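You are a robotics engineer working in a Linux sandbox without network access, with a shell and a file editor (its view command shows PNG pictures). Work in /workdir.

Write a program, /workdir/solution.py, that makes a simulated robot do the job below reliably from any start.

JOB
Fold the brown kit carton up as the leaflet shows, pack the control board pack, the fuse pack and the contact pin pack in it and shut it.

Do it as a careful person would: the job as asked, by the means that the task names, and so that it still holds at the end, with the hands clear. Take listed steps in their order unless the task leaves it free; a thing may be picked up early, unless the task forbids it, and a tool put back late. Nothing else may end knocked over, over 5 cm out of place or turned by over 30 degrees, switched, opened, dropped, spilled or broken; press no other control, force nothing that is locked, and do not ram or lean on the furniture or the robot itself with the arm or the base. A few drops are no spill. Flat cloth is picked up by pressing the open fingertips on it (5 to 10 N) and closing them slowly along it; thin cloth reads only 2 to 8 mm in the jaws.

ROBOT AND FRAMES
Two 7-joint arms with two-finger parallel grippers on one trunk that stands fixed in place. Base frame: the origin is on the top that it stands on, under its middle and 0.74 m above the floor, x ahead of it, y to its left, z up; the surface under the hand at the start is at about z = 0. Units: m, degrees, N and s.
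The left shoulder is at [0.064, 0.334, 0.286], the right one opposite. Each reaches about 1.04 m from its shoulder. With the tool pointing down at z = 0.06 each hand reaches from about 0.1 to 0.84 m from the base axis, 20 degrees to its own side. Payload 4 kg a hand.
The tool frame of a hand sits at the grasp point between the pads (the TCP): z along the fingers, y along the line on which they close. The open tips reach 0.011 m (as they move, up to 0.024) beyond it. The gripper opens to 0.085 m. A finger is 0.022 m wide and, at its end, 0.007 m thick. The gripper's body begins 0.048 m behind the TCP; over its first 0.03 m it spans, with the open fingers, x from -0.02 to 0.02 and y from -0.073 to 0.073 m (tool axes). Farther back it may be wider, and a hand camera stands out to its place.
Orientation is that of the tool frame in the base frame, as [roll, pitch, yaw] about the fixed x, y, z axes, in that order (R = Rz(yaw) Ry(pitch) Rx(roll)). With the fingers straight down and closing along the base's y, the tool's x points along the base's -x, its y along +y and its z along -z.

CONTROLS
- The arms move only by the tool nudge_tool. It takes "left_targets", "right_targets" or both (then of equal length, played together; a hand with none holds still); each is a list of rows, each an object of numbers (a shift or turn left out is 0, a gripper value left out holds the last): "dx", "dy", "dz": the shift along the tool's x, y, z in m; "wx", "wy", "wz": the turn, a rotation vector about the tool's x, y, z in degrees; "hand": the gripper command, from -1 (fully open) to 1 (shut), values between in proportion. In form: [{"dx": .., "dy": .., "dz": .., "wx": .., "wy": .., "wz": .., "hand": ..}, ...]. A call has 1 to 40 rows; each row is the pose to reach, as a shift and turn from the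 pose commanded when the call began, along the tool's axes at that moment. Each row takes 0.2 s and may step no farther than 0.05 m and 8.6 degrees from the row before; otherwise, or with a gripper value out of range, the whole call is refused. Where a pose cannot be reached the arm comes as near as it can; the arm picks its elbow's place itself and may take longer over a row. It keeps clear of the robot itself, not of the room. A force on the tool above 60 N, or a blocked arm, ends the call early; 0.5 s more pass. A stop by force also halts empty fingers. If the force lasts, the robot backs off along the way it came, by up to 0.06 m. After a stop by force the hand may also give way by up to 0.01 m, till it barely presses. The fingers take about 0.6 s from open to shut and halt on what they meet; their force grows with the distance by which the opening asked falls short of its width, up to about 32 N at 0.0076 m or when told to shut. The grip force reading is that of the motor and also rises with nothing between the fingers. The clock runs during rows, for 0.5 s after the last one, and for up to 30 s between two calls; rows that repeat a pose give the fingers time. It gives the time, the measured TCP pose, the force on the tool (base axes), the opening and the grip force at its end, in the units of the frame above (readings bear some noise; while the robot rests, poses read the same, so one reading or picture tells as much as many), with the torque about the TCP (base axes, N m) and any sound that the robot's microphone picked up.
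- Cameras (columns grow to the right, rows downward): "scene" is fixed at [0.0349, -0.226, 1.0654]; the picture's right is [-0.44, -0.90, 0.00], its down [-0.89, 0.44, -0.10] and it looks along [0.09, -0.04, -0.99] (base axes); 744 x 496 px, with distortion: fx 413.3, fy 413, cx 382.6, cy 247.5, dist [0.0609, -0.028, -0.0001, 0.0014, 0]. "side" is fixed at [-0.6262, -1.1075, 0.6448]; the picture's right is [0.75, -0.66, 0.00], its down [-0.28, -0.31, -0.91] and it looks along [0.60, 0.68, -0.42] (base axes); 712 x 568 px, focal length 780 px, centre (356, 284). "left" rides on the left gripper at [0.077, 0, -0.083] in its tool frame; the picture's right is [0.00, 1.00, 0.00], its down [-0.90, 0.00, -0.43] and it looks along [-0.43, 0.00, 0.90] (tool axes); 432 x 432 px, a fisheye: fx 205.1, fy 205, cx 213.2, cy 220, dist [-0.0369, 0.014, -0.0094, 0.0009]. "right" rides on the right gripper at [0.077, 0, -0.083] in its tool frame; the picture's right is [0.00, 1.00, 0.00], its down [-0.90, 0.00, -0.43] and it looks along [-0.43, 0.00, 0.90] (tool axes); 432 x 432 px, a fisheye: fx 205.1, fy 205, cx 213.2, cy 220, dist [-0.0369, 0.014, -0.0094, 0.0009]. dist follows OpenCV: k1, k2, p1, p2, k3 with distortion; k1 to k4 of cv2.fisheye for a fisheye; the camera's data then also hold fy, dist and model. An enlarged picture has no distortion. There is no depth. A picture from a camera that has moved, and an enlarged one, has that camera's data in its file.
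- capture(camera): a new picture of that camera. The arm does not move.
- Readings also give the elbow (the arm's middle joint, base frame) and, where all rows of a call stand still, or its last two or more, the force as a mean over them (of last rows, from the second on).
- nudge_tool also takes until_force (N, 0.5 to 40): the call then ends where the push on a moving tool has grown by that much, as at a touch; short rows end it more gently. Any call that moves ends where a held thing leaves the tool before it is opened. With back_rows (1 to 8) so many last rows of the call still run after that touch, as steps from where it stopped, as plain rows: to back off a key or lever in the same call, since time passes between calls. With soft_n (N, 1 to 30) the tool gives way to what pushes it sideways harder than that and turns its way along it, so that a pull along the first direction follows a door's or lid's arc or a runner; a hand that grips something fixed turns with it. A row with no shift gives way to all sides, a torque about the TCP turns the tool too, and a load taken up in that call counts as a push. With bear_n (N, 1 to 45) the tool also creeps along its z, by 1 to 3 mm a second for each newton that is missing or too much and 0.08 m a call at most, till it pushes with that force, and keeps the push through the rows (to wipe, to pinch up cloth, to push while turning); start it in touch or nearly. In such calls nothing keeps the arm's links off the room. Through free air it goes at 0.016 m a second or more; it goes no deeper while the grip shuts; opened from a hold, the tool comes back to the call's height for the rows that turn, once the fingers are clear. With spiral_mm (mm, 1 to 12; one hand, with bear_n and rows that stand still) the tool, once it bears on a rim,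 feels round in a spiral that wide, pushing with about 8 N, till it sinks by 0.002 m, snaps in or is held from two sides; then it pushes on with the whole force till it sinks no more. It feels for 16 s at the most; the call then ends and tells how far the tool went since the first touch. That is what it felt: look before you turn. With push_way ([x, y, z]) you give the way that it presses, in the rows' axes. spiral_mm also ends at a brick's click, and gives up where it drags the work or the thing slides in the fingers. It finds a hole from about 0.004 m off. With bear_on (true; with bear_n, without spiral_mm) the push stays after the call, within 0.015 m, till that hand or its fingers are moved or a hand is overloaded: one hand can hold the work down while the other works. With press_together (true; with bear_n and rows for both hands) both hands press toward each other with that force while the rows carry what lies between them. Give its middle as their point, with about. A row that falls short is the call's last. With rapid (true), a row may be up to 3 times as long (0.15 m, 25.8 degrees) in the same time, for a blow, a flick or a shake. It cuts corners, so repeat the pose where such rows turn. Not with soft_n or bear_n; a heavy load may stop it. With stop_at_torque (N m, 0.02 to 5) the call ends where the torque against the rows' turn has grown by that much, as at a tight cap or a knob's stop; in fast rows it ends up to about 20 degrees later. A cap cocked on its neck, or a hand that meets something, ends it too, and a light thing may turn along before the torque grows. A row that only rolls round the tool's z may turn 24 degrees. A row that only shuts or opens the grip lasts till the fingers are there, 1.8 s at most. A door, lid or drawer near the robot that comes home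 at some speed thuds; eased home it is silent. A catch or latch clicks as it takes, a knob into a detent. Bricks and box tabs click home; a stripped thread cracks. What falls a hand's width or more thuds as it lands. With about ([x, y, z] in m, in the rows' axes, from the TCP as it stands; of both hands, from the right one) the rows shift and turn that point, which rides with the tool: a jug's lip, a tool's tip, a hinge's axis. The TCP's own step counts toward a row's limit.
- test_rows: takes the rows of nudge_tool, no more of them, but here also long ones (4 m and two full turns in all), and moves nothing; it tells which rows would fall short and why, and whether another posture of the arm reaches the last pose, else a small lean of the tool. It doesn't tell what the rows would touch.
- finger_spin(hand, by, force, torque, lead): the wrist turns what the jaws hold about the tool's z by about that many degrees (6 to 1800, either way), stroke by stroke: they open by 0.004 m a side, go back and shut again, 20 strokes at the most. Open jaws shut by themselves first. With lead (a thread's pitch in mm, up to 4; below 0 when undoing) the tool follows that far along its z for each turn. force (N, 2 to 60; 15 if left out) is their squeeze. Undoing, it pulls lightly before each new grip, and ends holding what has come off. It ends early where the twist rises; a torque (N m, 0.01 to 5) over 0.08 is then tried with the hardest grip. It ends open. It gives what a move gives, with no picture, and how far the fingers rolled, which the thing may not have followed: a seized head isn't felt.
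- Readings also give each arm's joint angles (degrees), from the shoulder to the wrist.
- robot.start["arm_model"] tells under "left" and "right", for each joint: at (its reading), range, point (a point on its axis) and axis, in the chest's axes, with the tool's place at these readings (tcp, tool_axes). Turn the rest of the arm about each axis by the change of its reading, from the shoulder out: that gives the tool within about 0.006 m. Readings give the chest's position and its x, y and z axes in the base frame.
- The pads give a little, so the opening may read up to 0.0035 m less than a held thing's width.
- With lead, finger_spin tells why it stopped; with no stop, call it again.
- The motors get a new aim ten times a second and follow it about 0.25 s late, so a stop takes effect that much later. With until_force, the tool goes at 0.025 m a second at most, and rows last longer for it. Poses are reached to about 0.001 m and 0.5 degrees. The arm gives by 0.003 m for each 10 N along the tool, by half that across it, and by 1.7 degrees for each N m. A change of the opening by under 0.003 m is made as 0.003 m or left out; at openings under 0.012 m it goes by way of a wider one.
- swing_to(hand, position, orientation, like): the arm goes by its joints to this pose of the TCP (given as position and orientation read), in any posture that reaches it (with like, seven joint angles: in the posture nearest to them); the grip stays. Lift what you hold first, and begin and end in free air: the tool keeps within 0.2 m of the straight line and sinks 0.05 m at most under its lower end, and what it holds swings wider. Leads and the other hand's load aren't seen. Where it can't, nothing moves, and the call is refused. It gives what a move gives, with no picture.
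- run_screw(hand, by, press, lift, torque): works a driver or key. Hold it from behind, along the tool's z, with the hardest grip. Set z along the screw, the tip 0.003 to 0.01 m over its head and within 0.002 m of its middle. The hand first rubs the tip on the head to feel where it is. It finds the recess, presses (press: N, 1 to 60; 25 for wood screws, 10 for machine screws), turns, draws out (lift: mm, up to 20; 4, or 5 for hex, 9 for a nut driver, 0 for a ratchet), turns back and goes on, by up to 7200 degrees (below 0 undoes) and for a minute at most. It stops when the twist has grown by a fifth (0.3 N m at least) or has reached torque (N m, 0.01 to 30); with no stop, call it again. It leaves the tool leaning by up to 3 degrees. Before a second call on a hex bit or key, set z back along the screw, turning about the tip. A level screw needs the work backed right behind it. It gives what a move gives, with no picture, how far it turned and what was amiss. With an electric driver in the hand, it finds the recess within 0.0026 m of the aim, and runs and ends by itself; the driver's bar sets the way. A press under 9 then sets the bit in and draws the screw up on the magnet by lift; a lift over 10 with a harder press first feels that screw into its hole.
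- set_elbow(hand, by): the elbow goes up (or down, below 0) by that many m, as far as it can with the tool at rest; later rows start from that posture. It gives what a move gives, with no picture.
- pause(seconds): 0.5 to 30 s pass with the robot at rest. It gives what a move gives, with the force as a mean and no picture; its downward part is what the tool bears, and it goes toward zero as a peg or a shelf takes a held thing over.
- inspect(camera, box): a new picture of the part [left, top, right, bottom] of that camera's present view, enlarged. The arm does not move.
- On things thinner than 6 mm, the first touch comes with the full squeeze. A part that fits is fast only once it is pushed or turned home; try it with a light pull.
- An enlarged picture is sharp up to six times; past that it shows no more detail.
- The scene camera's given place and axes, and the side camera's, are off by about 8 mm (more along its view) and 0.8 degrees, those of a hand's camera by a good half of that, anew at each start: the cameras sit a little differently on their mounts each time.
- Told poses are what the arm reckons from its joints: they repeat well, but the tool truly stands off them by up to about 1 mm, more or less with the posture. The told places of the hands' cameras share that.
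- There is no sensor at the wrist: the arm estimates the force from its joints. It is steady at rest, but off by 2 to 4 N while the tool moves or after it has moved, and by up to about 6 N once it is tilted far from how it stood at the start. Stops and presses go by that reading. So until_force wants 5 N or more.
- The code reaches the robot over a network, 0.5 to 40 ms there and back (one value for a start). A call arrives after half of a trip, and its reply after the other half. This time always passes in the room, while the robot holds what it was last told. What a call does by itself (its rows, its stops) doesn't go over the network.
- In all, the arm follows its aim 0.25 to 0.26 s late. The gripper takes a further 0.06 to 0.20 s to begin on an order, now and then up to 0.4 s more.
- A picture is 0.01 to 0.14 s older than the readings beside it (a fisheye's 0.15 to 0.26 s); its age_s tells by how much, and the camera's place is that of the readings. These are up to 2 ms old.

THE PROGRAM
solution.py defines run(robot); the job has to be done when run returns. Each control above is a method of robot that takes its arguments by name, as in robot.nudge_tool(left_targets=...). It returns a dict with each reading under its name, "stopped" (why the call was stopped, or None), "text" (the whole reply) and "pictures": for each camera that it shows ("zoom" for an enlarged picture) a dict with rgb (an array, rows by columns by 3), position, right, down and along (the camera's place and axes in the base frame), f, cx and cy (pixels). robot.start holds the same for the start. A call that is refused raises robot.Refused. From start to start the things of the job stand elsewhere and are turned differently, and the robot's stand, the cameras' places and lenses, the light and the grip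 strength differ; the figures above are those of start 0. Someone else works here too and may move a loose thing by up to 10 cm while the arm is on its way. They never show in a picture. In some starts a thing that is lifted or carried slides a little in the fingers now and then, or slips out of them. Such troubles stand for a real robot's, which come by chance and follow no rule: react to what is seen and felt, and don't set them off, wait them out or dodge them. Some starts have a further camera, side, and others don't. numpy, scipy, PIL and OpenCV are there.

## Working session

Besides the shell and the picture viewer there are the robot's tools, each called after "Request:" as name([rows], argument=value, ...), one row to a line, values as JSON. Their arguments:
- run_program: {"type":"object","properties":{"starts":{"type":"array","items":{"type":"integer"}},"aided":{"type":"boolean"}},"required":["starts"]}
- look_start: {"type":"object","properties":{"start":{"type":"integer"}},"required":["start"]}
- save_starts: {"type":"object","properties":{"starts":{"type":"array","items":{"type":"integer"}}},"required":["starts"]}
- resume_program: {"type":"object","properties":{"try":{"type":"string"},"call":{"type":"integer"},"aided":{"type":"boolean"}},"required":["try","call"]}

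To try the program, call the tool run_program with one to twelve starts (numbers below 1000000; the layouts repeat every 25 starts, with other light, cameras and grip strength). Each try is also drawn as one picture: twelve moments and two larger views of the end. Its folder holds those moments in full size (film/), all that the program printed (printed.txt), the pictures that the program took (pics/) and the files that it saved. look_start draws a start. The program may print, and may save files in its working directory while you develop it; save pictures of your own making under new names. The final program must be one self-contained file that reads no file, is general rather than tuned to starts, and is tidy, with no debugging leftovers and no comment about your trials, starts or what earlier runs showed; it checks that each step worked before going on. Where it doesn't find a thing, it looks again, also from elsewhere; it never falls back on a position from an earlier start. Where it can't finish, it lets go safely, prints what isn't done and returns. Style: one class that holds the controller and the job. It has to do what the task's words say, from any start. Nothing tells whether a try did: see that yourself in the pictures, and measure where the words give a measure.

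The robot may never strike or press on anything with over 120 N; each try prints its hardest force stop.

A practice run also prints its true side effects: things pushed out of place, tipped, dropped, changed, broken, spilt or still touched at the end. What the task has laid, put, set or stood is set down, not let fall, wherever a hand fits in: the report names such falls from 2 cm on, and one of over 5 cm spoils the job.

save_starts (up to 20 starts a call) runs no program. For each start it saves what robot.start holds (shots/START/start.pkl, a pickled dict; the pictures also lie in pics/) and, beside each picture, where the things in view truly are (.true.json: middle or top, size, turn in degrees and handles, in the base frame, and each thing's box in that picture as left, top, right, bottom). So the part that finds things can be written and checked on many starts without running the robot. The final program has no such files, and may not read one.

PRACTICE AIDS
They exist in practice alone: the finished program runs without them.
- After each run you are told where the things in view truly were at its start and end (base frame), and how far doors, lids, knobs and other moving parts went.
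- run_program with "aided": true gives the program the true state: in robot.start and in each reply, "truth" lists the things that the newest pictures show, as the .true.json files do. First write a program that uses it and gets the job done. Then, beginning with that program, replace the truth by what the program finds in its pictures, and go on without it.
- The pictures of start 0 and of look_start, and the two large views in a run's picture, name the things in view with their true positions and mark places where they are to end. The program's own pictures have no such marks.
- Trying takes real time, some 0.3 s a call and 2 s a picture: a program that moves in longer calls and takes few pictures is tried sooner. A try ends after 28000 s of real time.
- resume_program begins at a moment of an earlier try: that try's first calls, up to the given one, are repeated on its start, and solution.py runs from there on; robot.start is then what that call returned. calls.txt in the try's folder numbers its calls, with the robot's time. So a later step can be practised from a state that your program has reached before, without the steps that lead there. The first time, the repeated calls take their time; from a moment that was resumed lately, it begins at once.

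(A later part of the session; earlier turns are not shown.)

```bash
cd /workdir/runs; for s in 80 59 46 37; do echo "--- $s"; awk '/== inner/{p=1} p' 069_start$s/log.txt | grep -v REFUSED | cut -c1-160 | head -24; tail -2 069_start$s/log.txt | cut -c1-120; done
```

```text
--- 80
#253 t420 c34 == inner l -0.0 -0.1 u c0.5 pin 0.00,0.04 0.5 -0.0 v c2.4
#288 t474 c35  track [ 0.242 -0.072] -1 err [-1.  -0.1] -0.1 {'inner': (34, 31)} shots3
#288 t474 c36 == inner l 0.0 0.0 v c0.6
   w l [   0.8 -123.9   16. ] lag [ 0.7  5.3 11. ] F [-2. 16. 25.] 3 [0, 4, 113]
#309 t503 c36  track [ 0.243 -0.072] -1 err [-0.4  0.2] -0.0 {'inner': (70, 64)} 
#309 t503 c36 == front l -0.0 -0.1 u c0.5
#333 t543 c37  track [ 0.243 -0.072] -1 err [-0.8  0.1] 0.0 {'front': (48, 49)} shots3
#333 t543 c38 == rim r -0.2 -0.1 v c1.6 pin 0.00,0.15 0.0 0.0 v c2.2
#369 t617 c40 TROUBLE the tabs of the front wall do not click into their slots
#374 t621 c40  track [ 0.244 -0.077] -1 err [-1.4  0.3] -0.3 {'rim': (14, 40), 'inner': (82, 73)} 
#374 t621 c41 == rim r -0.2 -0.1 v c1.6 pin 0.00,0.15 0.0 0.0 v c2.1
#380 t627 c42  track [ 0.244 -0.077] -1 err [-0.9  0.1] -0.2 {'rim': (16, 40)} 
#387 t633 c42  track [ 0.244 -0.077] -1 err [-1.6 -0.1] -0.4 {'rim': (16, 40)} 
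#399 t657 c42 TROUBLE the tabs of the front wall do not click into their slots
#404 t661 c42  track [ 0.244 -0.077] -1 err [-0.9  0.4] -0.1 {'rim': (21, 40), 'inner': (90, 73)} 
#404 t661 c43 == rim r -0.2 -0.1 v c1.6 pin 0.00,0.15 0.0 0.0 v c2.1
#410 t667 c44  track [ 0.244 -0.077] -1 err [-1.2 -0.5] -0.3 {'rim': (21, 40), 'inner': (91, 73)} 
#417 t673 c44  track [ 0.244 -0.077] -1 err [-1.3 -0.1] -0.3 {'rim': (21, 40), 'inner': (91, 73)} 
#429 t697 c44 TROUBLE the tabs of the front wall do not click into their slots
#434 t701 c44  track [ 0.244 -0.077] -1 err [-0.6 -0.7] -0.1 {'rim': (18, 37), 'inner': (90, 73)} 
#434 t701 c45 == rim r -0.2 -0.1 v c1.6 pin 0.00,0.15 0.0 0.0 v c2.1
#440 t707 c45  track [ 0.244 -0.077] -1 err [-1.2 -0.4] -0.4 {'rim': (18, 37), 'inner': (91, 73)} 
#447 t713 c45  track [ 0.244 -0.077] -1 err [-1.4 -0.1] -0.4 {'rim': (18, 37), 'inner': (91, 73)} 
#459 t737 c45 TROUBLE the tabs of the front wall do not click into their slots
Stopped, since the tabs of the front wall do not click into their slots. Not done: folding the rim, folding the flap, fo
#525 t822 c49 END
--- 59
#345 t569 c52 == inner l -0.0 -0.1 u c0.5 pin 0.00,0.04 0.5 -0.0 v c2.8
#378 t628 c53  track [ 0.239 -0.069] 3 err [-0.3 -0.4] -0.1 {'inner': (41, 37)} 
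#378 t628 c54 == inner l 0.0 0.0 v c0.6
   w l [   0.4 -121.1   21.2] lag [ 0.2  8.  16.3] F [-4. 30. 34.] 3 [0, 0, 116]
#399 t659 c55  track [ 0.239 -0.07 ] 3 err [-0.2  0.4] -0.0 {'inner': (68, 66)} 
#399 t659 c55 == front l -0.0 -0.1 u c0.5
#419 t697 c55  track [ 0.24  -0.069] 3 err [ 0.2 -0.5] -0.0 {'front': (49, 48)} 
#419 t697 c56 == rim r -0.2 -0.1 v c1.5 pin 0.00,0.15 0.0 0.0 v c2.3
#456 t760 c58 TROUBLE the tabs of the front wall do not click into their slots
#461 t764 c58  track [ 0.241 -0.074] 3 err [-0.9  0.8] 0.0 {'rim': (5, 40), 'inner': (72, 74)} 
#461 t764 c59 == rim r -0.2 -0.1 v c1.5 pin 0.00,0.15 0.0 0.0 v c2.1
#467 t770 c59  track [ 0.241 -0.074] 3 err [-1.   0.6] -0.1 {'rim': (5, 40)} 
#474 t775 c59  track [ 0.241 -0.074] 3 err [-1.1  0.6] -0.1 {'rim': (5, 40)} 
#486 t800 c59 TROUBLE the tabs of the front wall do not click into their slots
#491 t803 c60  track [ 0.24  -0.074] 3 err [-0.8  0.4] -0.2 {'rim': (5, 40), 'inner': (71, 74)} 
#491 t803 c61 == rim r -0.2 -0.1 v c1.5 pin 0.00,0.15 0.0 0.0 v c2.1
#497 t810 c62  track [ 0.24  -0.074] 3 err [-0.7  0.3] -0.1 {'rim': (5, 40)} 
#504 t816 c62  track [ 0.24  -0.074] 3 err [-0.6  0.2] -0.0 {'rim': (5, 40)} 
#516 t841 c62 TROUBLE the tabs of the front wall do not click into their slots
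#521 t845 c62  track [ 0.24  -0.074] 3 err [-0.9  0.2] -0.2 {'rim': (5, 37), 'inner': (72, 73)} 
#521 t845 c64 == rim r -0.2 -0.1 v c1.5 pin 0.00,0.15 0.0 0.0 v c2.1
#527 t851 c64  track [ 0.24  -0.074] 3 err [-0.7  0.6] -0.2 {'rim': (5, 37)} 
#534 t857 c64  track [ 0.24  -0.074] 3 err [-0.6  0.4] -0.1 {'rim': (5, 37)} 
#546 t881 c64 TROUBLE the tabs of the front wall do not click into their slots
Stopped, since the tabs of the front wall do not click into their slots. Not done: folding the rim, folding the flap, fo
#612 t966 c68 END
--- 46
#292 t484 c35 == inner l -0.0 -0.1 u c0.5 pin 0.00,0.04 0.5 -0.0 v c2.2
#329 t538 c36  track [ 0.235 -0.061] -3 err [ 0.5 -0.4] -0.2 {'inner': (40, 33)} shots3
#329 t538 c37 == inner l 0.0 0.0 v c0.6
#335 t547 c37  track [ 0.235 -0.061] -3 err [ 1.  -3.8] -0.0  
   w l [   0.3 -119.5   21.4] lag [ 0.2  9.6 16.5] F [-7. 25. 38.] 3 [0, 0, 116]
#350 t568 c37  track [ 0.235 -0.062] -3 err [1.4 0.2] -0.2 {'inner': (69, 66)} 
#350 t568 c37 == front l 0.0 -0.1 u c0.4
#375 t609 c39  track [ 0.235 -0.061] -3 err [0.1 0.4] -0.2 {'front': (48, 48)} shots3
#375 t609 c40 == rim r -0.2 -0.1 v c1.6 pin 0.00,0.15 0.0 0.0 v c2.3
#412 t673 c41 TROUBLE the tabs of the front wall do not click into their slots
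#417 t677 c41  track [ 0.236 -0.066] -3 err [0.6 0.1] -0.1 {'rim': (5, 40), 'inner': (76, 74)} 
#417 t677 c42 == rim r -0.2 -0.1 v c1.7 pin 0.00,0.15 0.0 0.0 v c2.1
#423 t683 c42  track [ 0.236 -0.066] -3 err [ 0.6 -0.2] -0.3 {'rim': (5, 40)} 
#430 t689 c43  track [ 0.236 -0.066] -3 err [0.2 0.1] -0.5 {'rim': (5, 40)} 
#442 t713 c43 TROUBLE the tabs of the front wall do not click into their slots
#447 t717 c43  track [ 0.236 -0.066] -3 err [0.6 0.2] -0.1 {'rim': (5, 40), 'inner': (76, 74)} 
#447 t717 c44 == rim r -0.2 -0.1 v c1.7 pin 0.00,0.15 0.0 0.0 v c2.1
#453 t722 c44  track [ 0.236 -0.066] -3 err [ 0.4 -0.5] -0.1 {'rim': (5, 40)} 
#460 t728 c44  track [ 0.236 -0.066] -3 err [ 0.2 -0.3] -0.2 {'rim': (5, 40)} 
#472 t752 c44 TROUBLE the tabs of the front wall do not click into their slots
#477 t756 c45  track [ 0.236 -0.066] -3 err [ 1.  -0.3] -0.2 {'rim': (6, 37), 'inner': (77, 74)} 
#477 t756 c46 == rim r -0.2 -0.1 v c1.7 pin 0.00,0.15 0.0 0.0 v c2.1
#483 t763 c46  track [ 0.236 -0.066] -3 err [-0.1 -0.5] -0.3 {'rim': (6, 37)} 
#490 t768 c47  track [ 0.236 -0.066] -3 err [-0.1  0.1] -0.4 {'rim': (6, 37)} 
Stopped, since the tabs of the front wall do not click into their slots. Not done: folding the rim, folding the flap, fo
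#568 t878 c51 END
--- 37
#270 t467 c33 == inner l -0.0 -0.1 u c0.5 pin 0.00,0.04 0.5 -0.0 u c2.6
#302 t519 c33  track [ 0.248 -0.066] 2 err [-0.7 -0.8] -0.2 {'inner': (41, 34)} 
#302 t519 c34 == inner l 0.0 0.0 v c0.6
   w l [   0.6 -121.9   21.9] lag [ 0.4  7.1 17. ] F [-6. 21. 36.] 3 [0, 0, 116]
#324 t550 c35  track [ 0.249 -0.067] 2 err [-0.8 -0.9] -0.2 {'inner': (69, 66)} 
#324 t550 c35 == front l -0.0 -0.1 u c0.5
#345 t589 c35  track [ 0.249 -0.067] 2 err [-0.  -0.8] 0.0 {'front': (50, 49)} 
#345 t589 c36 == rim r -0.0 -0.1 v c1.3 pin 0.00,0.15 0.0 0.0 v c2.2
  #375 nudge_tool ['stopped in row 4 (left hand): the force on the tool passed its limit at 60 N (the readings are from after the stop); the commanded pose is n
  #375 t636 c38 r tip [  0.4 -53.3  14.8] lag [0. 0. 0.] F [-0.  1.  0.] w 0.0 SHORT
#375 t636 c38 TROUBLE a hand was stopped on its way
#380 t640 c38  moved28 [ 0.248 -0.096] 2 err [-1.3  0.3] -0.1 {'front': (50, 51), 'rim': (9, 12), 'inner': (75, 73)} 
#380 t640 c39 == rim r -0.2 -0.1 v c1.6 pin 0.00,0.15 0.0 0.0 v c2.1
  #396 nudge_tool ['stopped in row 17 (right hand): the force on the tool passed its limit at 65 N (the readings are from after the stop); the commanded pose is
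  #396 t661 c39 r tip [ -0.7 -36.6  34.5] lag [0. 0. 0.] F [0. 1. 2.] w 0.0 SHORT
#396 t661 c39 TROUBLE a hand was stopped on its way
#401 t665 c40  track [ 0.25 -0.1 ] 1 err [-1.6  0.4] 0.3 {'front': (50, 51), 'rim': (10, 12), 'inner': (75, 73)} 
#401 t665 c40 == rim r -0.2 -0.1 v c1.5 pin 0.00,0.15 0.0 0.0 v c2.1
  #417 nudge_tool ['stopped in row 17 (right hand): the force on the tool passed its limit at 63 N (the readings are from after the stop); the commanded pose is
  #417 t685 c41 r tip [ -0.7 -36.5  34.9] lag [0. 0. 0.] F [-1.  1.  1.] w 0.0 SHORT
#417 t685 c41 TROUBLE a hand was stopped on its way
#422 t689 c41  track [ 0.25  -0.103] 2 err [-1.6  0.3] -0.1 {'front': (49, 50), 'rim': (11, 12), 'inner': (76, 73)} 
#422 t689 c42 == rim r -0.2 -0.1 v c1.6 pin 0.00,0.15 0.0 0.0 v c2.1
  #438 nudge_tool ['stopped in row 17 (right hand): the force on the tool passed its limit at 62 N (the readings are from after the stop); the commanded pose is
Stopped, since a hand was stopped on its way. Not done: folding the rim, folding the flap, folding the near wing, foldin
#486 t763 c46 END
```

```bash
cd /workdir/runs; for s in 28; do echo "--- $s"; awk '/== lid/{p=1} p' 069_start$s/log.txt | cut -c1-170 | head -40; done; grep "wing" 069_start28/log.txt | cut -c1-150 | head -12;  for s in 41 67; do echo "--- $s"; awk '/== lid/{p=1} p' 069_start$s/log.txt | cut -c1-140 | head -50; done
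```

```text
--- 28
#610 t1024 c72 == lid l -0.2 -0.3 v c2.7 pin 0.03,-0.08 -0.2 0.6 u c-0.1
   w [999, -1, 55] [-0.  -1.2] -0.2   #630 t1046 c73 l tip [ 18.6 311.3  32.8] lag [-0.2 -0.3 -0.3] F [-0. -2. -1.] w 0.0853 
   w [91, 43, 56] [-0.1 -1. ] -0.3   #632 t1055 c73 l tip [ 19.1  18.1 103. ] lag [ 2.7 -0.4 19.3] F [-7. 11. 41.] w 0.079 
   w [91, 42, 56] [ 0.1 -1.7] -0.5   #634 t1057 c73 l tip [19.4 45.5 72.5] lag [4.2 4.6 7.3] F [ 2. 15. 18.] w 0.0809 
   w [91, 42, 56] [ -1.2 -33.7] 0.8   #636 t1059 c73 r tip [  28.5 -117.3   68.5] lag [ 0.  -0.4 -0.2] F [-0. -1. -2.] w 0.0 
   w [90, 39, 56] [ -4.7 -43.8] -2.2   #638 t1060 c73 l tip [15.6 41.9 66.8] lag [ 0.3 -0.2  0.2] F [-1. -1.  1.] w 0.0853 
   w [90, 36, 73] [ -4.4 -44.2] -2.0   #640 t1062 c73 r tip [ 29.8 -96.  107. ] lag [-0.1 -0.3  0.1] F [-0. -4.  1.] w 0.0 
   w [88, 34, 122] [ -4.7 -44.1] -2.2   #642 t1064 c73 r tip [ 28.7 -66.   85.6] lag [ 0.3 -0.8 -0.4] F [ 0. -4. -2.] w 0.0 
   w [90, 42, 136] [ -3.5 -44.9] -1.5   #644 t1067 c73 l tip [19.  39.4 60.6] lag [ 2.5 -0.1  8.1] F [-3.  4. 18.] w 0.0856 
  #644 t1067 c73 r tip [ 28.6 -72.1  58.1] lag [-0.2 -1.8  2.3] F [-3. -7.  6.] w 0.0 
   w [91, 42, 62] [ -3.5 -44.9] -1.5   #646 t1069 c73 r tip [  28.6 -120.4  106.1] lag [0.1 0.1 0.3] F [-0. -1. -0.] w 0.0 
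   w [63, 24, 999] [-18.9 -99.5] -9.2   #648 t1071 c73 l tip [15.8 41.6 66.5] lag [ 0.5 -0.5 -0. ] F [-3.  1. -4.] w 0.0849 
   w [63, 24, 62] [-18.9 -99.7] -9.3   #650 t1072 c73 r tip [ 30.2 -95.4 106.6] lag [ 0.2  0.3 -0.3] F [ 0. -2. -2.] w 0.0 
   w [63, 24, 62] [-18.9 -99.7] -9.3   #652 t1076 c73 r tip [ 28.5 -61.5  86. ] lag [-0.   0.7 -0. ] F [ 0. -2. -0.] w 0.0 
   w [45, 50, 79] [ -10.4 -113.7] -1.5   #654 t1078 c73 l tip [17.2 39.6 52.5] lag [ 0.8 -0.1  0.2] F [-1. -0. -4.] w 0.0849 
  #654 t1078 c73 r tip [ 29.5 -66.9  58.9] lag [0.8 0.4 3. ] F [-1. -0.  6.] w 0.0 
   w [59, 28, 73] [  -9.6 -113.7] -1.5   #656 t1080 c73 r tip [  28.3 -117.8  106.2] lag [-0.2 -0.3  0.4] F [ 0. -0. -1.] w 0.0 
   w [62, 28, 73] [  -9.6 -113.9] -1.7   #658 t1082 c73 l tip [17.1 35.7 47.3] lag [ 0.4 -0.4  0.3] F [ 2. -2. -1.] w 0.0853 
   w [67, 29, 73] [  -9.7 -114.2] -1.6   #660 t1083 c73 l tip [18.1 31.8 38.7] lag [ 0.6 -1.  -0.2] F [-0. -0.  1.] w 0.0853 
   w [63, 28, 73] [  -9.7 -114.4] -1.6   #663 t1090 c73 l tip [ 18.   37.4 126.6] lag [ 0.5 -0.5  0.1] F [ 1. -2. -1.] w 0.0853 
#678 t1110 c89 TRACK FAILED the carton does not look as it should
#678 t1110 c89 BADVISION moved467 [ 0.265 -0.194] 1 err [-0.4 -0. ] -179.8 {'back': (88, 62), 'lid': (91, 28), 'flap': (91, 73)} shots6
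#678 t1110 c89 == lid l -0.0 -0.3 v c1.9 pin 0.03,-0.08 -0.2 0.6 u c-0.2
#698 t1145 c100  moved80 [ 0.225 -0.263] 7 err [ 0.2 -0.8] 0.2 {'flap': (54, 72)} shots6
#698 t1145 c101 == lid l -0.2 -0.3 v c2.2 pin 0.03,-0.08 -0.0 0.6 u c-0.5
#706 t1163 c101  track [ 0.225 -0.263] 7 err [-0.3  1. ] 0.4 {'flap': (54, 72)} 
#713 t1168 c101  track [ 0.225 -0.263] 7 err [-0.5  1.6] 0.4 {'flap': (54, 72)} 
   w [999, 22, 72] [ 0.2 -1.6] -0.4   #715 t1170 c101 l tip [ 18.9 280.9  77.1] lag [ 0.1 -0.   0.1] F [-3. -0. -3.] w 0.0853 
   w [91, 42, 72] [ 0.2 -1.8] -0.2   #717 t1177 c101 l tip [ 16.9  13.3 107.1] lag [ 0.6 -5.2 23.5] F [-4. 11. 34.] w 0.0787 
   w [91, 42, 72] [ 0.2 -1.8] -0.2   #719 t1180 c101 l tip [18.2 41.  80.4] lag [ 3.   0.  14.9] F [ 1. 14. 25.] w 0.0815 
   w [91, 42, 72] [ -0.3 -16.9] 0.4   #721 t1181 c101 r tip [  30.  -117.3   69.4] lag [-0.1 -0.4  0.8] F [-1. -0. -2.] w 0.0 
   w [90, 41, 72] [ -4.  -40.4] -3.9   #723 t1182 c101 l tip [15.6 42.1 66.3] lag [ 0.2  0.1 -0.2] F [-2.  1. -1.] w 0.0856 
   w [90, 38, 84] [ -4.2 -42. ] -4.3   #725 t1184 c101 r tip [ 29.5 -96.2 107.3] lag [-0.6 -0.3  0.1] F [ 1. -2.  0.] w 0.0 
   w [89, 38, 132] [ -4.2 -42. ] -4.3   #727 t1187 c101 r tip [ 29.7 -65.5  86.3] lag [-0.3 -0.4  0.7] F [ 1. -3. -0.] w 0.0 
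   w [88, 44, 132] [ -4.2 -42. ] -4.3   #729 t1189 c101 l tip [18.1 35.5 66.8] lag [ 1.6 -3.8 14.2] F [-4.  5. 19.] w 0.0856 
  #729 t1189 c101 r tip [ 30.2 -70.4  56.2] lag [ 0.2 -0.1  0.5] F [ 0. -3.  1.] w 0.0 
   w [89, 43, 76] [ -4.  -42.4] -4.6   #731 t1192 c101 r tip [  30.  -120.7  105.9] lag [-0.1 -0.3  0.3] F [-0.  0. -1.] w 0.0 
   w [87, 35, 76] [ -7.6 -52.6] -6.4   #733 t1194 c101 l tip [15.7 42.  66.2] lag [ 0.3 -0.1 -0.3] F [-0.  0. -1.] w 0.0853 
   w [87, 35, 76] [ -7.8 -52.6] -6.2   #735 t1195 c101 r tip [ 29.7 -96.2 107.4] lag [-0.3 -0.4  0.2] F [-1. -1. -1.] w 0.0 
   w [84, 31, 118] [ -8.7 -53.2] -6.4   #737 t1199 c101 r tip [ 30.3 -62.3  85.2] lag [ 0.3 -0.2 -0.4] F [ 1. -3. -1.] w 0.0 
#436 t729 c59 == near wing r -0.1 0.0 v c0.4 pin 0.05,0.21 -0.5 0.0 u c0.6
#467 t782 c60  track [ 0.269 -0.066] 5 err [-0.3 -0.4] 0.1 {'near wing': (90, 88)} 
#467 t782 c61 == far wing r 0.1 -0.0 v c0.5 pin -0.05,0.18 0.4 0.4 v c2.0
#501 t843 c61  track [ 0.269 -0.066] 5 err [ 0.5 -0.2] 0.0 {'far wing': (89, 86)} 
#766 t1232 c108  moved111 [ 0.22  -0.386] -3 err [-0.3 -0.9] 0.1 {'back': (61, 62), 'lid': (29, 29), 'flap': (59, 78), 'far wing': (80, 72)} shots3
  #769 swing_to ['heard: thud, thud']
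--- 41
#591 t950 c53 == lid l -0.2 -0.3 v c2.7 pin 0.03,-0.08 -0.2 0.6 u c0.4
   w [999, -1, 50] [-0.5 -2. ] -0.2   #611 t974 c53 l tip [ 18.6 308.   39.6] lag [-0.2 -0.3 -0.3] F [-3. -0.  3.] w 0.0853 
   w [90, 64, 50] [-0.5 -1.5] -0.1   #613 t981 c53 l tip [16.8 20.5 85.7] lag [ 0.2  0.6 -0.1] F [-2.  0.  3.] w 0.0853 
   w [90, 63, 49] [-0.5 -1.5] -0.1   #615 t984 c54 l tip [15.3 42.  66.5] lag [-0.  -0.1 -0. ] F [-3.  1.  3.] w 0.0853 
   w [90, 64, 49] [-0.5 -1.5] -0.1   #617 t985 c54 r tip [  28.7 -117.3   68.6] lag [ 0.2 -0.4 -0.1] F [1. 2. 1.] w 0.0 
   w [90, 64, 49] [-0.2 -0.4] -0.9   #619 t986 c54 l tip [15.8 42.1 66.5] lag [ 0.5  0.  -0. ] F [-2.  1.  3.] w 0.0853 
   w [90, 63, 49] [-0.2 -0.8] -1.0   #621 t988 c54 r tip [ 29.3 -95.7 108.1] lag [-0.6  0.2  0.2] F [ 0.  1. -1.] w 0.0 
   w [87, 66, 107] [-0.2  0.2] -1.0   #623 t991 c54 r tip [ 28.4 -66.2  85.4] lag [ 0.  -0.9 -0.5] F [ 1. -4.  0.] w 0.0 
   w [86, 82, 106] [-0.2  0.2] -1.0   #625 t993 c54 l tip [16.7 41.  53.1] lag [0.3 1.3 0.7] F [-3.  3.  6.] w 0.0853 
  #625 t993 c54 r tip [ 27.9 -71.3  56.3] lag [-0.5 -0.8  0.4] F [ 1. -3.  1.] w 0.0 
   w [86, 82, 92] [ 0.1 -1.7] -0.7   #627 t996 c54 r tip [  28.8 -120.8  105.8] lag [ 0.3 -0.4 -0.1] F [ 1.  0. -0.] w 0.0 
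   w [87, 86, 91] [-0.1 -3.8] -1.0   #629 t997 c54 l tip [16.8 36.5 47.3] lag [0.1 0.4 0.3] F [-2.  1.  4.] w 0.0853 
   w [88, 93, 86] [ 0.2 -6.5] -1.2   #631 t998 c54 l tip [17.8 32.6 39.4] lag [ 0.3 -0.2  0.5] F [-2.  1.  5.] w 0.0853 
   w [87, 94, 86] [ 0.2 -6.5] -1.2   #634 t1006 c54 l tip [ 17.5  37.8 126.6] lag [ 0.  -0.   0.1] F [-1.  1.  2.] w 0.0853 
#638 t1008 c54  moved7 [ 0.248 -0.083] -2 err [-0.7 -0.4] 0.2 {'back': (88, 87), 'lid': (90, 94), 'flap': (91, 86)} 
#640 t1009 c54 END
--- 67
#656 t1061 c57 == lid l -0.2 -0.3 v c3.3 pin 0.03,-0.08 -0.2 0.6 u c0.3
#666 t1078 c58  track [ 0.246 -0.072] 1 err [-0.3  1.3] -0.2 {'near wing': (85, 70)} 
   w [999, -1, 39] [-0.  -1.7] 0.2   #675 t1085 c58 l tip [ 18.2 313.7  27.4] lag [-0.6 -0.4 -0.1] F [4. 0. 0.] w 0.0852 
   w [91, 43, 49] [ 0.1 -1.7] 0.2   #677 t1093 c58 l tip [ 18.8  17.5 102.7] lag [ 2.3 -1.1 18.9] F [-1. 13. 47.] w 0.0792 
   w [91, 58, 49] [ 0.1 -1.7] 0.2   #679 t1096 c58 l tip [15.7 43.9 66.3] lag [ 0.4  2.  -0. ] F [3. 9. 5.] w 0.0844 
   w [90, 56, 49] [  0.7 -19.1] -1.4   #681 t1098 c58 r tip [  28.3 -117.3   68.5] lag [-0.2 -0.4 -0.2] F [1. 1. 1.] w 0.0 
   w [90, 56, 49] [  0.3 -18.9] -1.9   #683 t1098 c58 l tip [15.6 42.4 67.3] lag [0.3 0.3 0.8] F [2. 4. 4.] w 0.0852 
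   w [88, 54, 68] [  0.6 -18.9] -1.9   #685 t1100 c58 r tip [ 28.9 -99.4 113.8] lag [-1.  -2.   0.3] F [-2. -5. -2.] w 0.0 
   w [88, 57, 131] [  0.6 -18.4] -1.8   #687 t1105 c58 r tip [ 28.9 -66.   86.4] lag [ 0.4 -0.8  0.5] F [ 2. -3.  1.] w 0.0 
   w [87, 72, 120] [  1.5 -11.4] -2.6   #689 t1107 c58 l tip [17.9 39.8 57.8] lag [1.4 0.3 5.3] F [ 2.  5. 14.] w 0.086 
  #689 t1107 c58 r tip [ 28.  -73.2  55.2] lag [-0.4 -2.7 -0.7] F [-0. -6.  2.] w 0.0 
   w [88, 76, 91] [  1.2 -11.3] -2.6   #691 t1110 c58 r tip [  28.1 -120.9  106. ] lag [-0.4 -0.4  0.1] F [0. 1. 0.] w 0.0 
   w [88, 76, 92] [  1.2 -11.3] -2.6   #693 t1111 c58 l tip [17.8 35.7 53.8] lag [ 1.1 -0.2  6.8] F [ 1.  5. 16.] w 0.0856 
   w [87, 62, 69] [ -0.4 -15.3] -3.9   #695 t1112 c58 l tip [15.4 42.  67. ] lag [ 0.  -0.1  0.5] F [3. 1. 2.] w 0.0852 
   w [87, 62, 69] [ -0.4 -15.3] -3.9   #697 t1113 c58 r tip [ 29.9 -96.6 113. ] lag [-0.1  0.6 -0.6] F [ 0. -0.  1.] w 0.0 
   w [87, 64, 129] [-1.  -7.4] -4.2   #699 t1118 c58 r tip [ 28.4 -63.   86.4] lag [-0.1 -0.8  0.4] F [ 0. -4.  3.] w 0.0 
   w [87, 78, 117] [ 0.6 -0.8] -4.5   #701 t1120 c58 l tip [17.3 39.9 54.7] lag [0.8 0.3 2.3] F [1. 5. 6.] w 0.0868 
  #701 t1120 c58 r tip [ 28.1 -68.8  55.5] lag [-0.4 -1.3 -0.4] F [ 1. -5.  2.] w 0.0 
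   w [87, 79, 93] [ 0.5 -1.4] -4.4   #703 t1123 c58 r tip [  28.1 -117.9  105.6] lag [-0.4 -0.4 -0.3] F [ 1.  1. -0.] w 0.0 
   w [87, 84, 92] [-0.2 -4.7] -4.8   #705 t1124 c58 l tip [16.9 35.8 47.8] lag [ 0.2 -0.3  0.8] F [2. 4. 5.] w 0.086 
   w [88, 92, 88] [-0.3 -6.4] -4.8   #707 t1125 c58 l tip [17.3 32.3 40.9] lag [-0.2 -0.5  2. ] F [2. 4. 7.] w 0.0864 
   w [88, 91, 89] [-0.3 -6.4] -4.8   #710 t1133 c58 l tip [ 17.7  38.  126.8] lag [0.2 0.1 0.3] F [2. 0. 2.] w 0.0852 
#725 t1153 c71  moved14 [ 0.246 -0.086] -4 err [-1.   0.2] -0.4 {'back': (88, 88), 'lid': (89, 91), 'flap': (91, 89), 'far wing': (82, 88)} 
#727 t1160 c71 END
```

```bash
cd /workdir/dev; ls; for i in 0 1 2 3; do echo "== v$i"; cat /tmp/v$i.txt | tail -30; done; ps aux | grep fake | head
```

```text
blank.png
col.py
common.py
e1.py
ed.py
fake.py
foot_dev.py
kin.py
lg.sh
lib0.py
log.sh
logs.sh
maps.py
mk.sh
p0_head.py
p1_motion.py
p2_vision.py
p3_job.py
pk.py
pk2.py
pv.py
rec.py
s1.png
s2.png
sheet.py
st.py
sw.py
t.py
t0.py
t2.py
t3.py
tt.py
v1.py
v2.py
v3.py
v4.py
w1.py
w2.py
why.py
zs.py
== v0
#25 t36 c6 station near side [0.09  0.195] 0 
#46 t62 c7 aside pin [ 0.35 -0.66]
Stopped, since there is no place where both hands reach the carton. Not done: folding the far front ear, folding the far back ear, folding the near front ear, folding the near back ear, folding the inner, folding the front, folding the rim, folding the flap, folding the near wing, folding the far wing, folding the back, making room to shut the carton, packing the control board pack, packing the fuse pack, packing the contact pin pack, shutting the carton.
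 fs:7.6 ns:2.9
#92 t136 c9 END
----- 22
start [ 0.07 -0.16] 18 side -1.0 {'board': [0.16, -0.56], 'fuse': [0.06, -0.56], 'pin': [0.02, 0.2]}
#3 t3 c1 station far side [0.09  0.075] 0 
#20 t26 c2 aside pin [ 0.32 -0.45]
#56 t80 c5 station near side [ 0.09  -0.125] 12 
Stopped, since there is no place where both hands reach the carton. Not done: folding the far front ear, folding the far back ear, folding the near front ear, folding the near back ear, folding the inner, folding the front, folding the rim, folding the flap, folding the near wing, folding the far wing, folding the back, making room to shut the carton, packing the control board pack, packing the fuse pack, packing the contact pin pack, shutting the carton.
 fs:2.5 ns:2.8
#91 t134 c8 END
----- 2
start [ 0.14 -0.16] -6 side -1.0 {'board': [0.08, -0.56], 'fuse': [0.18, -0.59], 'pin': [0.14, 0.14]}
#2 t2 c2 station far side [ 0.195 -0.045] 0 
#23 t28 c4 aside pin [ 0.32 -0.63]
#54 t75 c13 station near side [0.135 0.195] 12 
#87 t129 c17 station far front ear [ 0.195 -0.045] 0 
#129 t199 c24 station near front ear [0.195 0.035] 0 
#157 t240 c33 station near back ear [ 0.195 -0.045] 0 
   w r [   0.  -129.2    5.1] lag [0. 0. 0.] F [0. 0. 0.] 0 [0, 0, 0]
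#238 t367 c40 station flap [0.195 0.075] 0 
#290 t441 c46 station far wing [0.195 0.155] 0 
#318 t483 c52 station back [ 0.21  -0.005] 0 
#373 t554 c57 packed board [-35. -13.]
#390 t576 c61 packed fuse [33. 45.]
#408 t598 c64 packed pin [ 37. -20.]
 fs:1.7 ns:3.2 ffe:1.4 fbe:3.1 nfe:1.5 nbe:1.5 i:2.1 i:0.9 f:0.5 r:3.1 f:2.0 nw:1.0 fw:3.5 b:3.5 l:4.4
#432 t639 c65 END
== v1
----- 20
start [ 0.09 -0.15] -4 side -1.0 {'board': [0.28, -0.54], 'fuse': [0.12, -0.59], 'pin': [0.07, 0.19]}
#2 t2 c1 station far side [0.105 0.075] 0 
#20 t25 c2 aside pin [ 0.35 -0.66]
#55 t82 c5 station near side [ 0.09  -0.125] 12 
Stopped, since there is no place where both hands reach the carton. Not done: folding the far front ear, folding the far back ear, folding the near front ear, folding the near back ear, folding the inner, folding the front, folding the rim, folding the flap, folding the near wing, folding the far wing, folding the back, making room to shut the carton, packing the control board pack, packing the fuse pack, packing the contact pin pack, shutting the carton.
 fs:3.0 ns:2.8
#90 t136 c7 END
----- 22
start [ 0.07 -0.16] 18 side -1.0 {'board': [0.16, -0.56], 'fuse': [0.06, -0.56], 'pin': [0.02, 0.2]}
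#3 t3 c5 station far side [0.105 0.075] 0 
#20 t26 c6 aside pin [ 0.32 -0.45]
#53 t81 c9 station near side [ 0.09  -0.125] 12 
Stopped, since there is no place where both hands reach the carton. Not done: folding the far front ear, folding the far back ear, folding the near front ear, folding the near back ear, folding the inner, folding the front, folding the rim, folding the flap, folding the near wing, folding the far wing, folding the back, making room to shut the carton, packing the control board pack, packing the fuse pack, packing the contact pin pack, shutting the carton.
 fs:2.8 ns:2.8
#87 t134 c12 END
----- 2
start [ 0.14 -0.16] -6 side -1.0 {'board': [0.08, -0.56], 'fuse': [0.18, -0.59], 'pin': [0.14, 0.14]}
#2 t2 c2 station far side [ 0.225 -0.085] 0 
#23 t28 c3 aside pin [ 0.32 -0.63]
#108 t163 c14 station near back ear [ 0.255 -0.085] -12 
   w l [  -0.  -129.2    5.1] lag [0. 0. 0.] F [0. 0. 0.] 0 [0, 0, 0]
#182 t286 c21 station flap [ 0.24  -0.005] 0 
#212 t329 c25 station near wing [0.18  0.075] 0 
#264 t409 c30 station back [ 0.24  -0.005] 0 
#309 t468 c36 packed board [-35. -13.]
#328 t492 c38 packed fuse [33. 45.]
#346 t515 c42 packed pin [ 37. -20.]
 fs:1.8 ns:2.9 ffe:1.1 fbe:2.6 nfe:4.5 nbe:1.3 i:3.1 i:3.9 f:1.5 r:0.3 f:2.7 nw:1.0 fw:3.5 b:2.8 l:3.9
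#370 t556 c42 END
== v2
#73 t105 c20 station far back ear [0.12  0.115] -12 
Stopped, since there is no place where both hands reach the carton. Not done: folding the near side, folding the near front ear, folding the near back ear, folding the inner, folding the front, folding the rim, folding the flap, folding the near wing, folding the far wing, folding the back, making room to shut the carton, packing the control board pack, packing the fuse pack, packing the contact pin pack, shutting the carton.
 fs:7.6 ffe:3.6 fbe:5.7
#100 t147 c28 END
----- 22
start [ 0.07 -0.16] 18 side -1.0 {'board': [0.16, -0.56], 'fuse': [0.06, -0.56], 'pin': [0.02, 0.2]}
#3 t3 c1 station far side [0.09  0.075] 0 
#20 t26 c2 aside pin [ 0.32 -0.45]
#56 t80 c6 station far front ear [0.135 0.035] 0 
#79 t114 c15 station far back ear [0.15  0.075] -12 
#100 t148 c19 station near side [ 0.09  -0.125] 12 
Stopped, since there is no place where both hands reach the carton. Not done: folding the near front ear, folding the near back ear, folding the inner, folding the front, folding the rim, folding the flap, folding the near wing, folding the far wing, folding the back, making room to shut the carton, packing the control board pack, packing the fuse pack, packing the contact pin pack, shutting the carton.
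 fs:2.5 ffe:1.5 fbe:3.8 ns:2.6
#134 t204 c21 END
----- 2
start [ 0.14 -0.16] -6 side -1.0 {'board': [0.08, -0.56], 'fuse': [0.18, -0.59], 'pin': [0.14, 0.14]}
#2 t2 c2 station far side [ 0.195 -0.045] 0 
#23 t28 c4 aside pin [ 0.32 -0.63]
#79 t115 c15 station near side [0.195 0.075] 0 
#109 t161 c22 station near front ear [0.15  0.035] 0 
#132 t194 c28 station near back ear [ 0.195 -0.045] 0 
   w r [   0.  -129.2    5.1] lag [0. 0. 0.] F [0. 0. 0.] 0 [0, 0, 0]
#215 t323 c38 station flap [0.195 0.075] 0 
#268 t398 c44 station far wing [0.195 0.155] 0 
#296 t440 c48 station back [ 0.21  -0.005] 0 
#352 t511 c54 packed board [-35. -13.]
#370 t534 c57 packed fuse [33. 45.]
#388 t557 c60 packed pin [ 37. -20.]
 fs:1.7 ffe:1.2 fbe:2.0 ns:2.8 nfe:1.7 nbe:1.4 i:2.2 i:2.2 f:0.5 r:3.0 f:2.0 nw:1.0 fw:3.5 b:3.5 l:4.4
#412 t598 c61 END
== v3
#83 t122 c17 station far back ear [ 0.12  -0.005] 0 
#107 t155 c21 station near side [ 0.09  -0.125] 12 
Stopped, since there is no place where both hands reach the carton. Not done: folding the near front ear, folding the near back ear, folding the inner, folding the front, folding the rim, folding the flap, folding the near wing, folding the far wing, folding the back, making room to shut the carton, packing the control board pack, packing the fuse pack, packing the contact pin pack, shutting the carton.
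 fs:3.0 ffe:4.0 fbe:2.7 ns:2.7
#145 t211 c25 END
----- 22
start [ 0.07 -0.16] 18 side -1.0 {'board': [0.16, -0.56], 'fuse': [0.06, -0.56], 'pin': [0.02, 0.2]}
#3 t3 c6 station far side [0.105 0.075] 0 
#20 t26 c6 aside pin [ 0.32 -0.45]
#53 t81 c11 station far front ear [0.165 0.075] 0 
#103 t155 c18 station near side [ 0.09  -0.125] 12 
Stopped, since there is no place where both hands reach the carton. Not done: folding the near front ear, folding the near back ear, folding the inner, folding the front, folding the rim, folding the flap, folding the near wing, folding the far wing, folding the back, making room to shut the carton, packing the control board pack, packing the fuse pack, packing the contact pin pack, shutting the carton.
 fs:2.8 ffe:4.6 fbe:3.7 ns:2.7
#139 t212 c27 END
----- 2
start [ 0.14 -0.16] -6 side -1.0 {'board': [0.08, -0.56], 'fuse': [0.18, -0.59], 'pin': [0.14, 0.14]}
#2 t2 c3 station far side [ 0.225 -0.085] 0 
#23 t28 c4 aside pin [ 0.32 -0.63]
#82 t117 c18 station near side [0.195 0.115] 12 
#113 t167 c26 station near front ear [0.15  0.035] 0 
#137 t203 c31 station near back ear [ 0.225 -0.085] 0 
   w l [  -0.  -129.2    5.1] lag [0. 0. 0.] F [0. 0. 0.] 0 [0, 0, 0]
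#216 t333 c38 station flap [ 0.24  -0.005] 0 
#247 t376 c42 station near wing [0.18  0.075] 0 
#301 t458 c50 station back [ 0.24  -0.005] 0 
#346 t517 c57 packed board [-35. -13.]
#364 t540 c60 packed fuse [33. 45.]
#383 t564 c63 packed pin [ 37. -20.]
 fs:1.8 ffe:1.0 fbe:2.0 ns:2.8 nfe:2.1 nbe:4.3 i:1.3 i:3.8 f:0.6 r:0.4 f:2.7 nw:1.0 fw:3.5 b:2.8 l:3.9
#407 t605 c64 END
agent    11521  0.0  0.0   4320  2652 ?        S    18:49   0:00 grep fake
```

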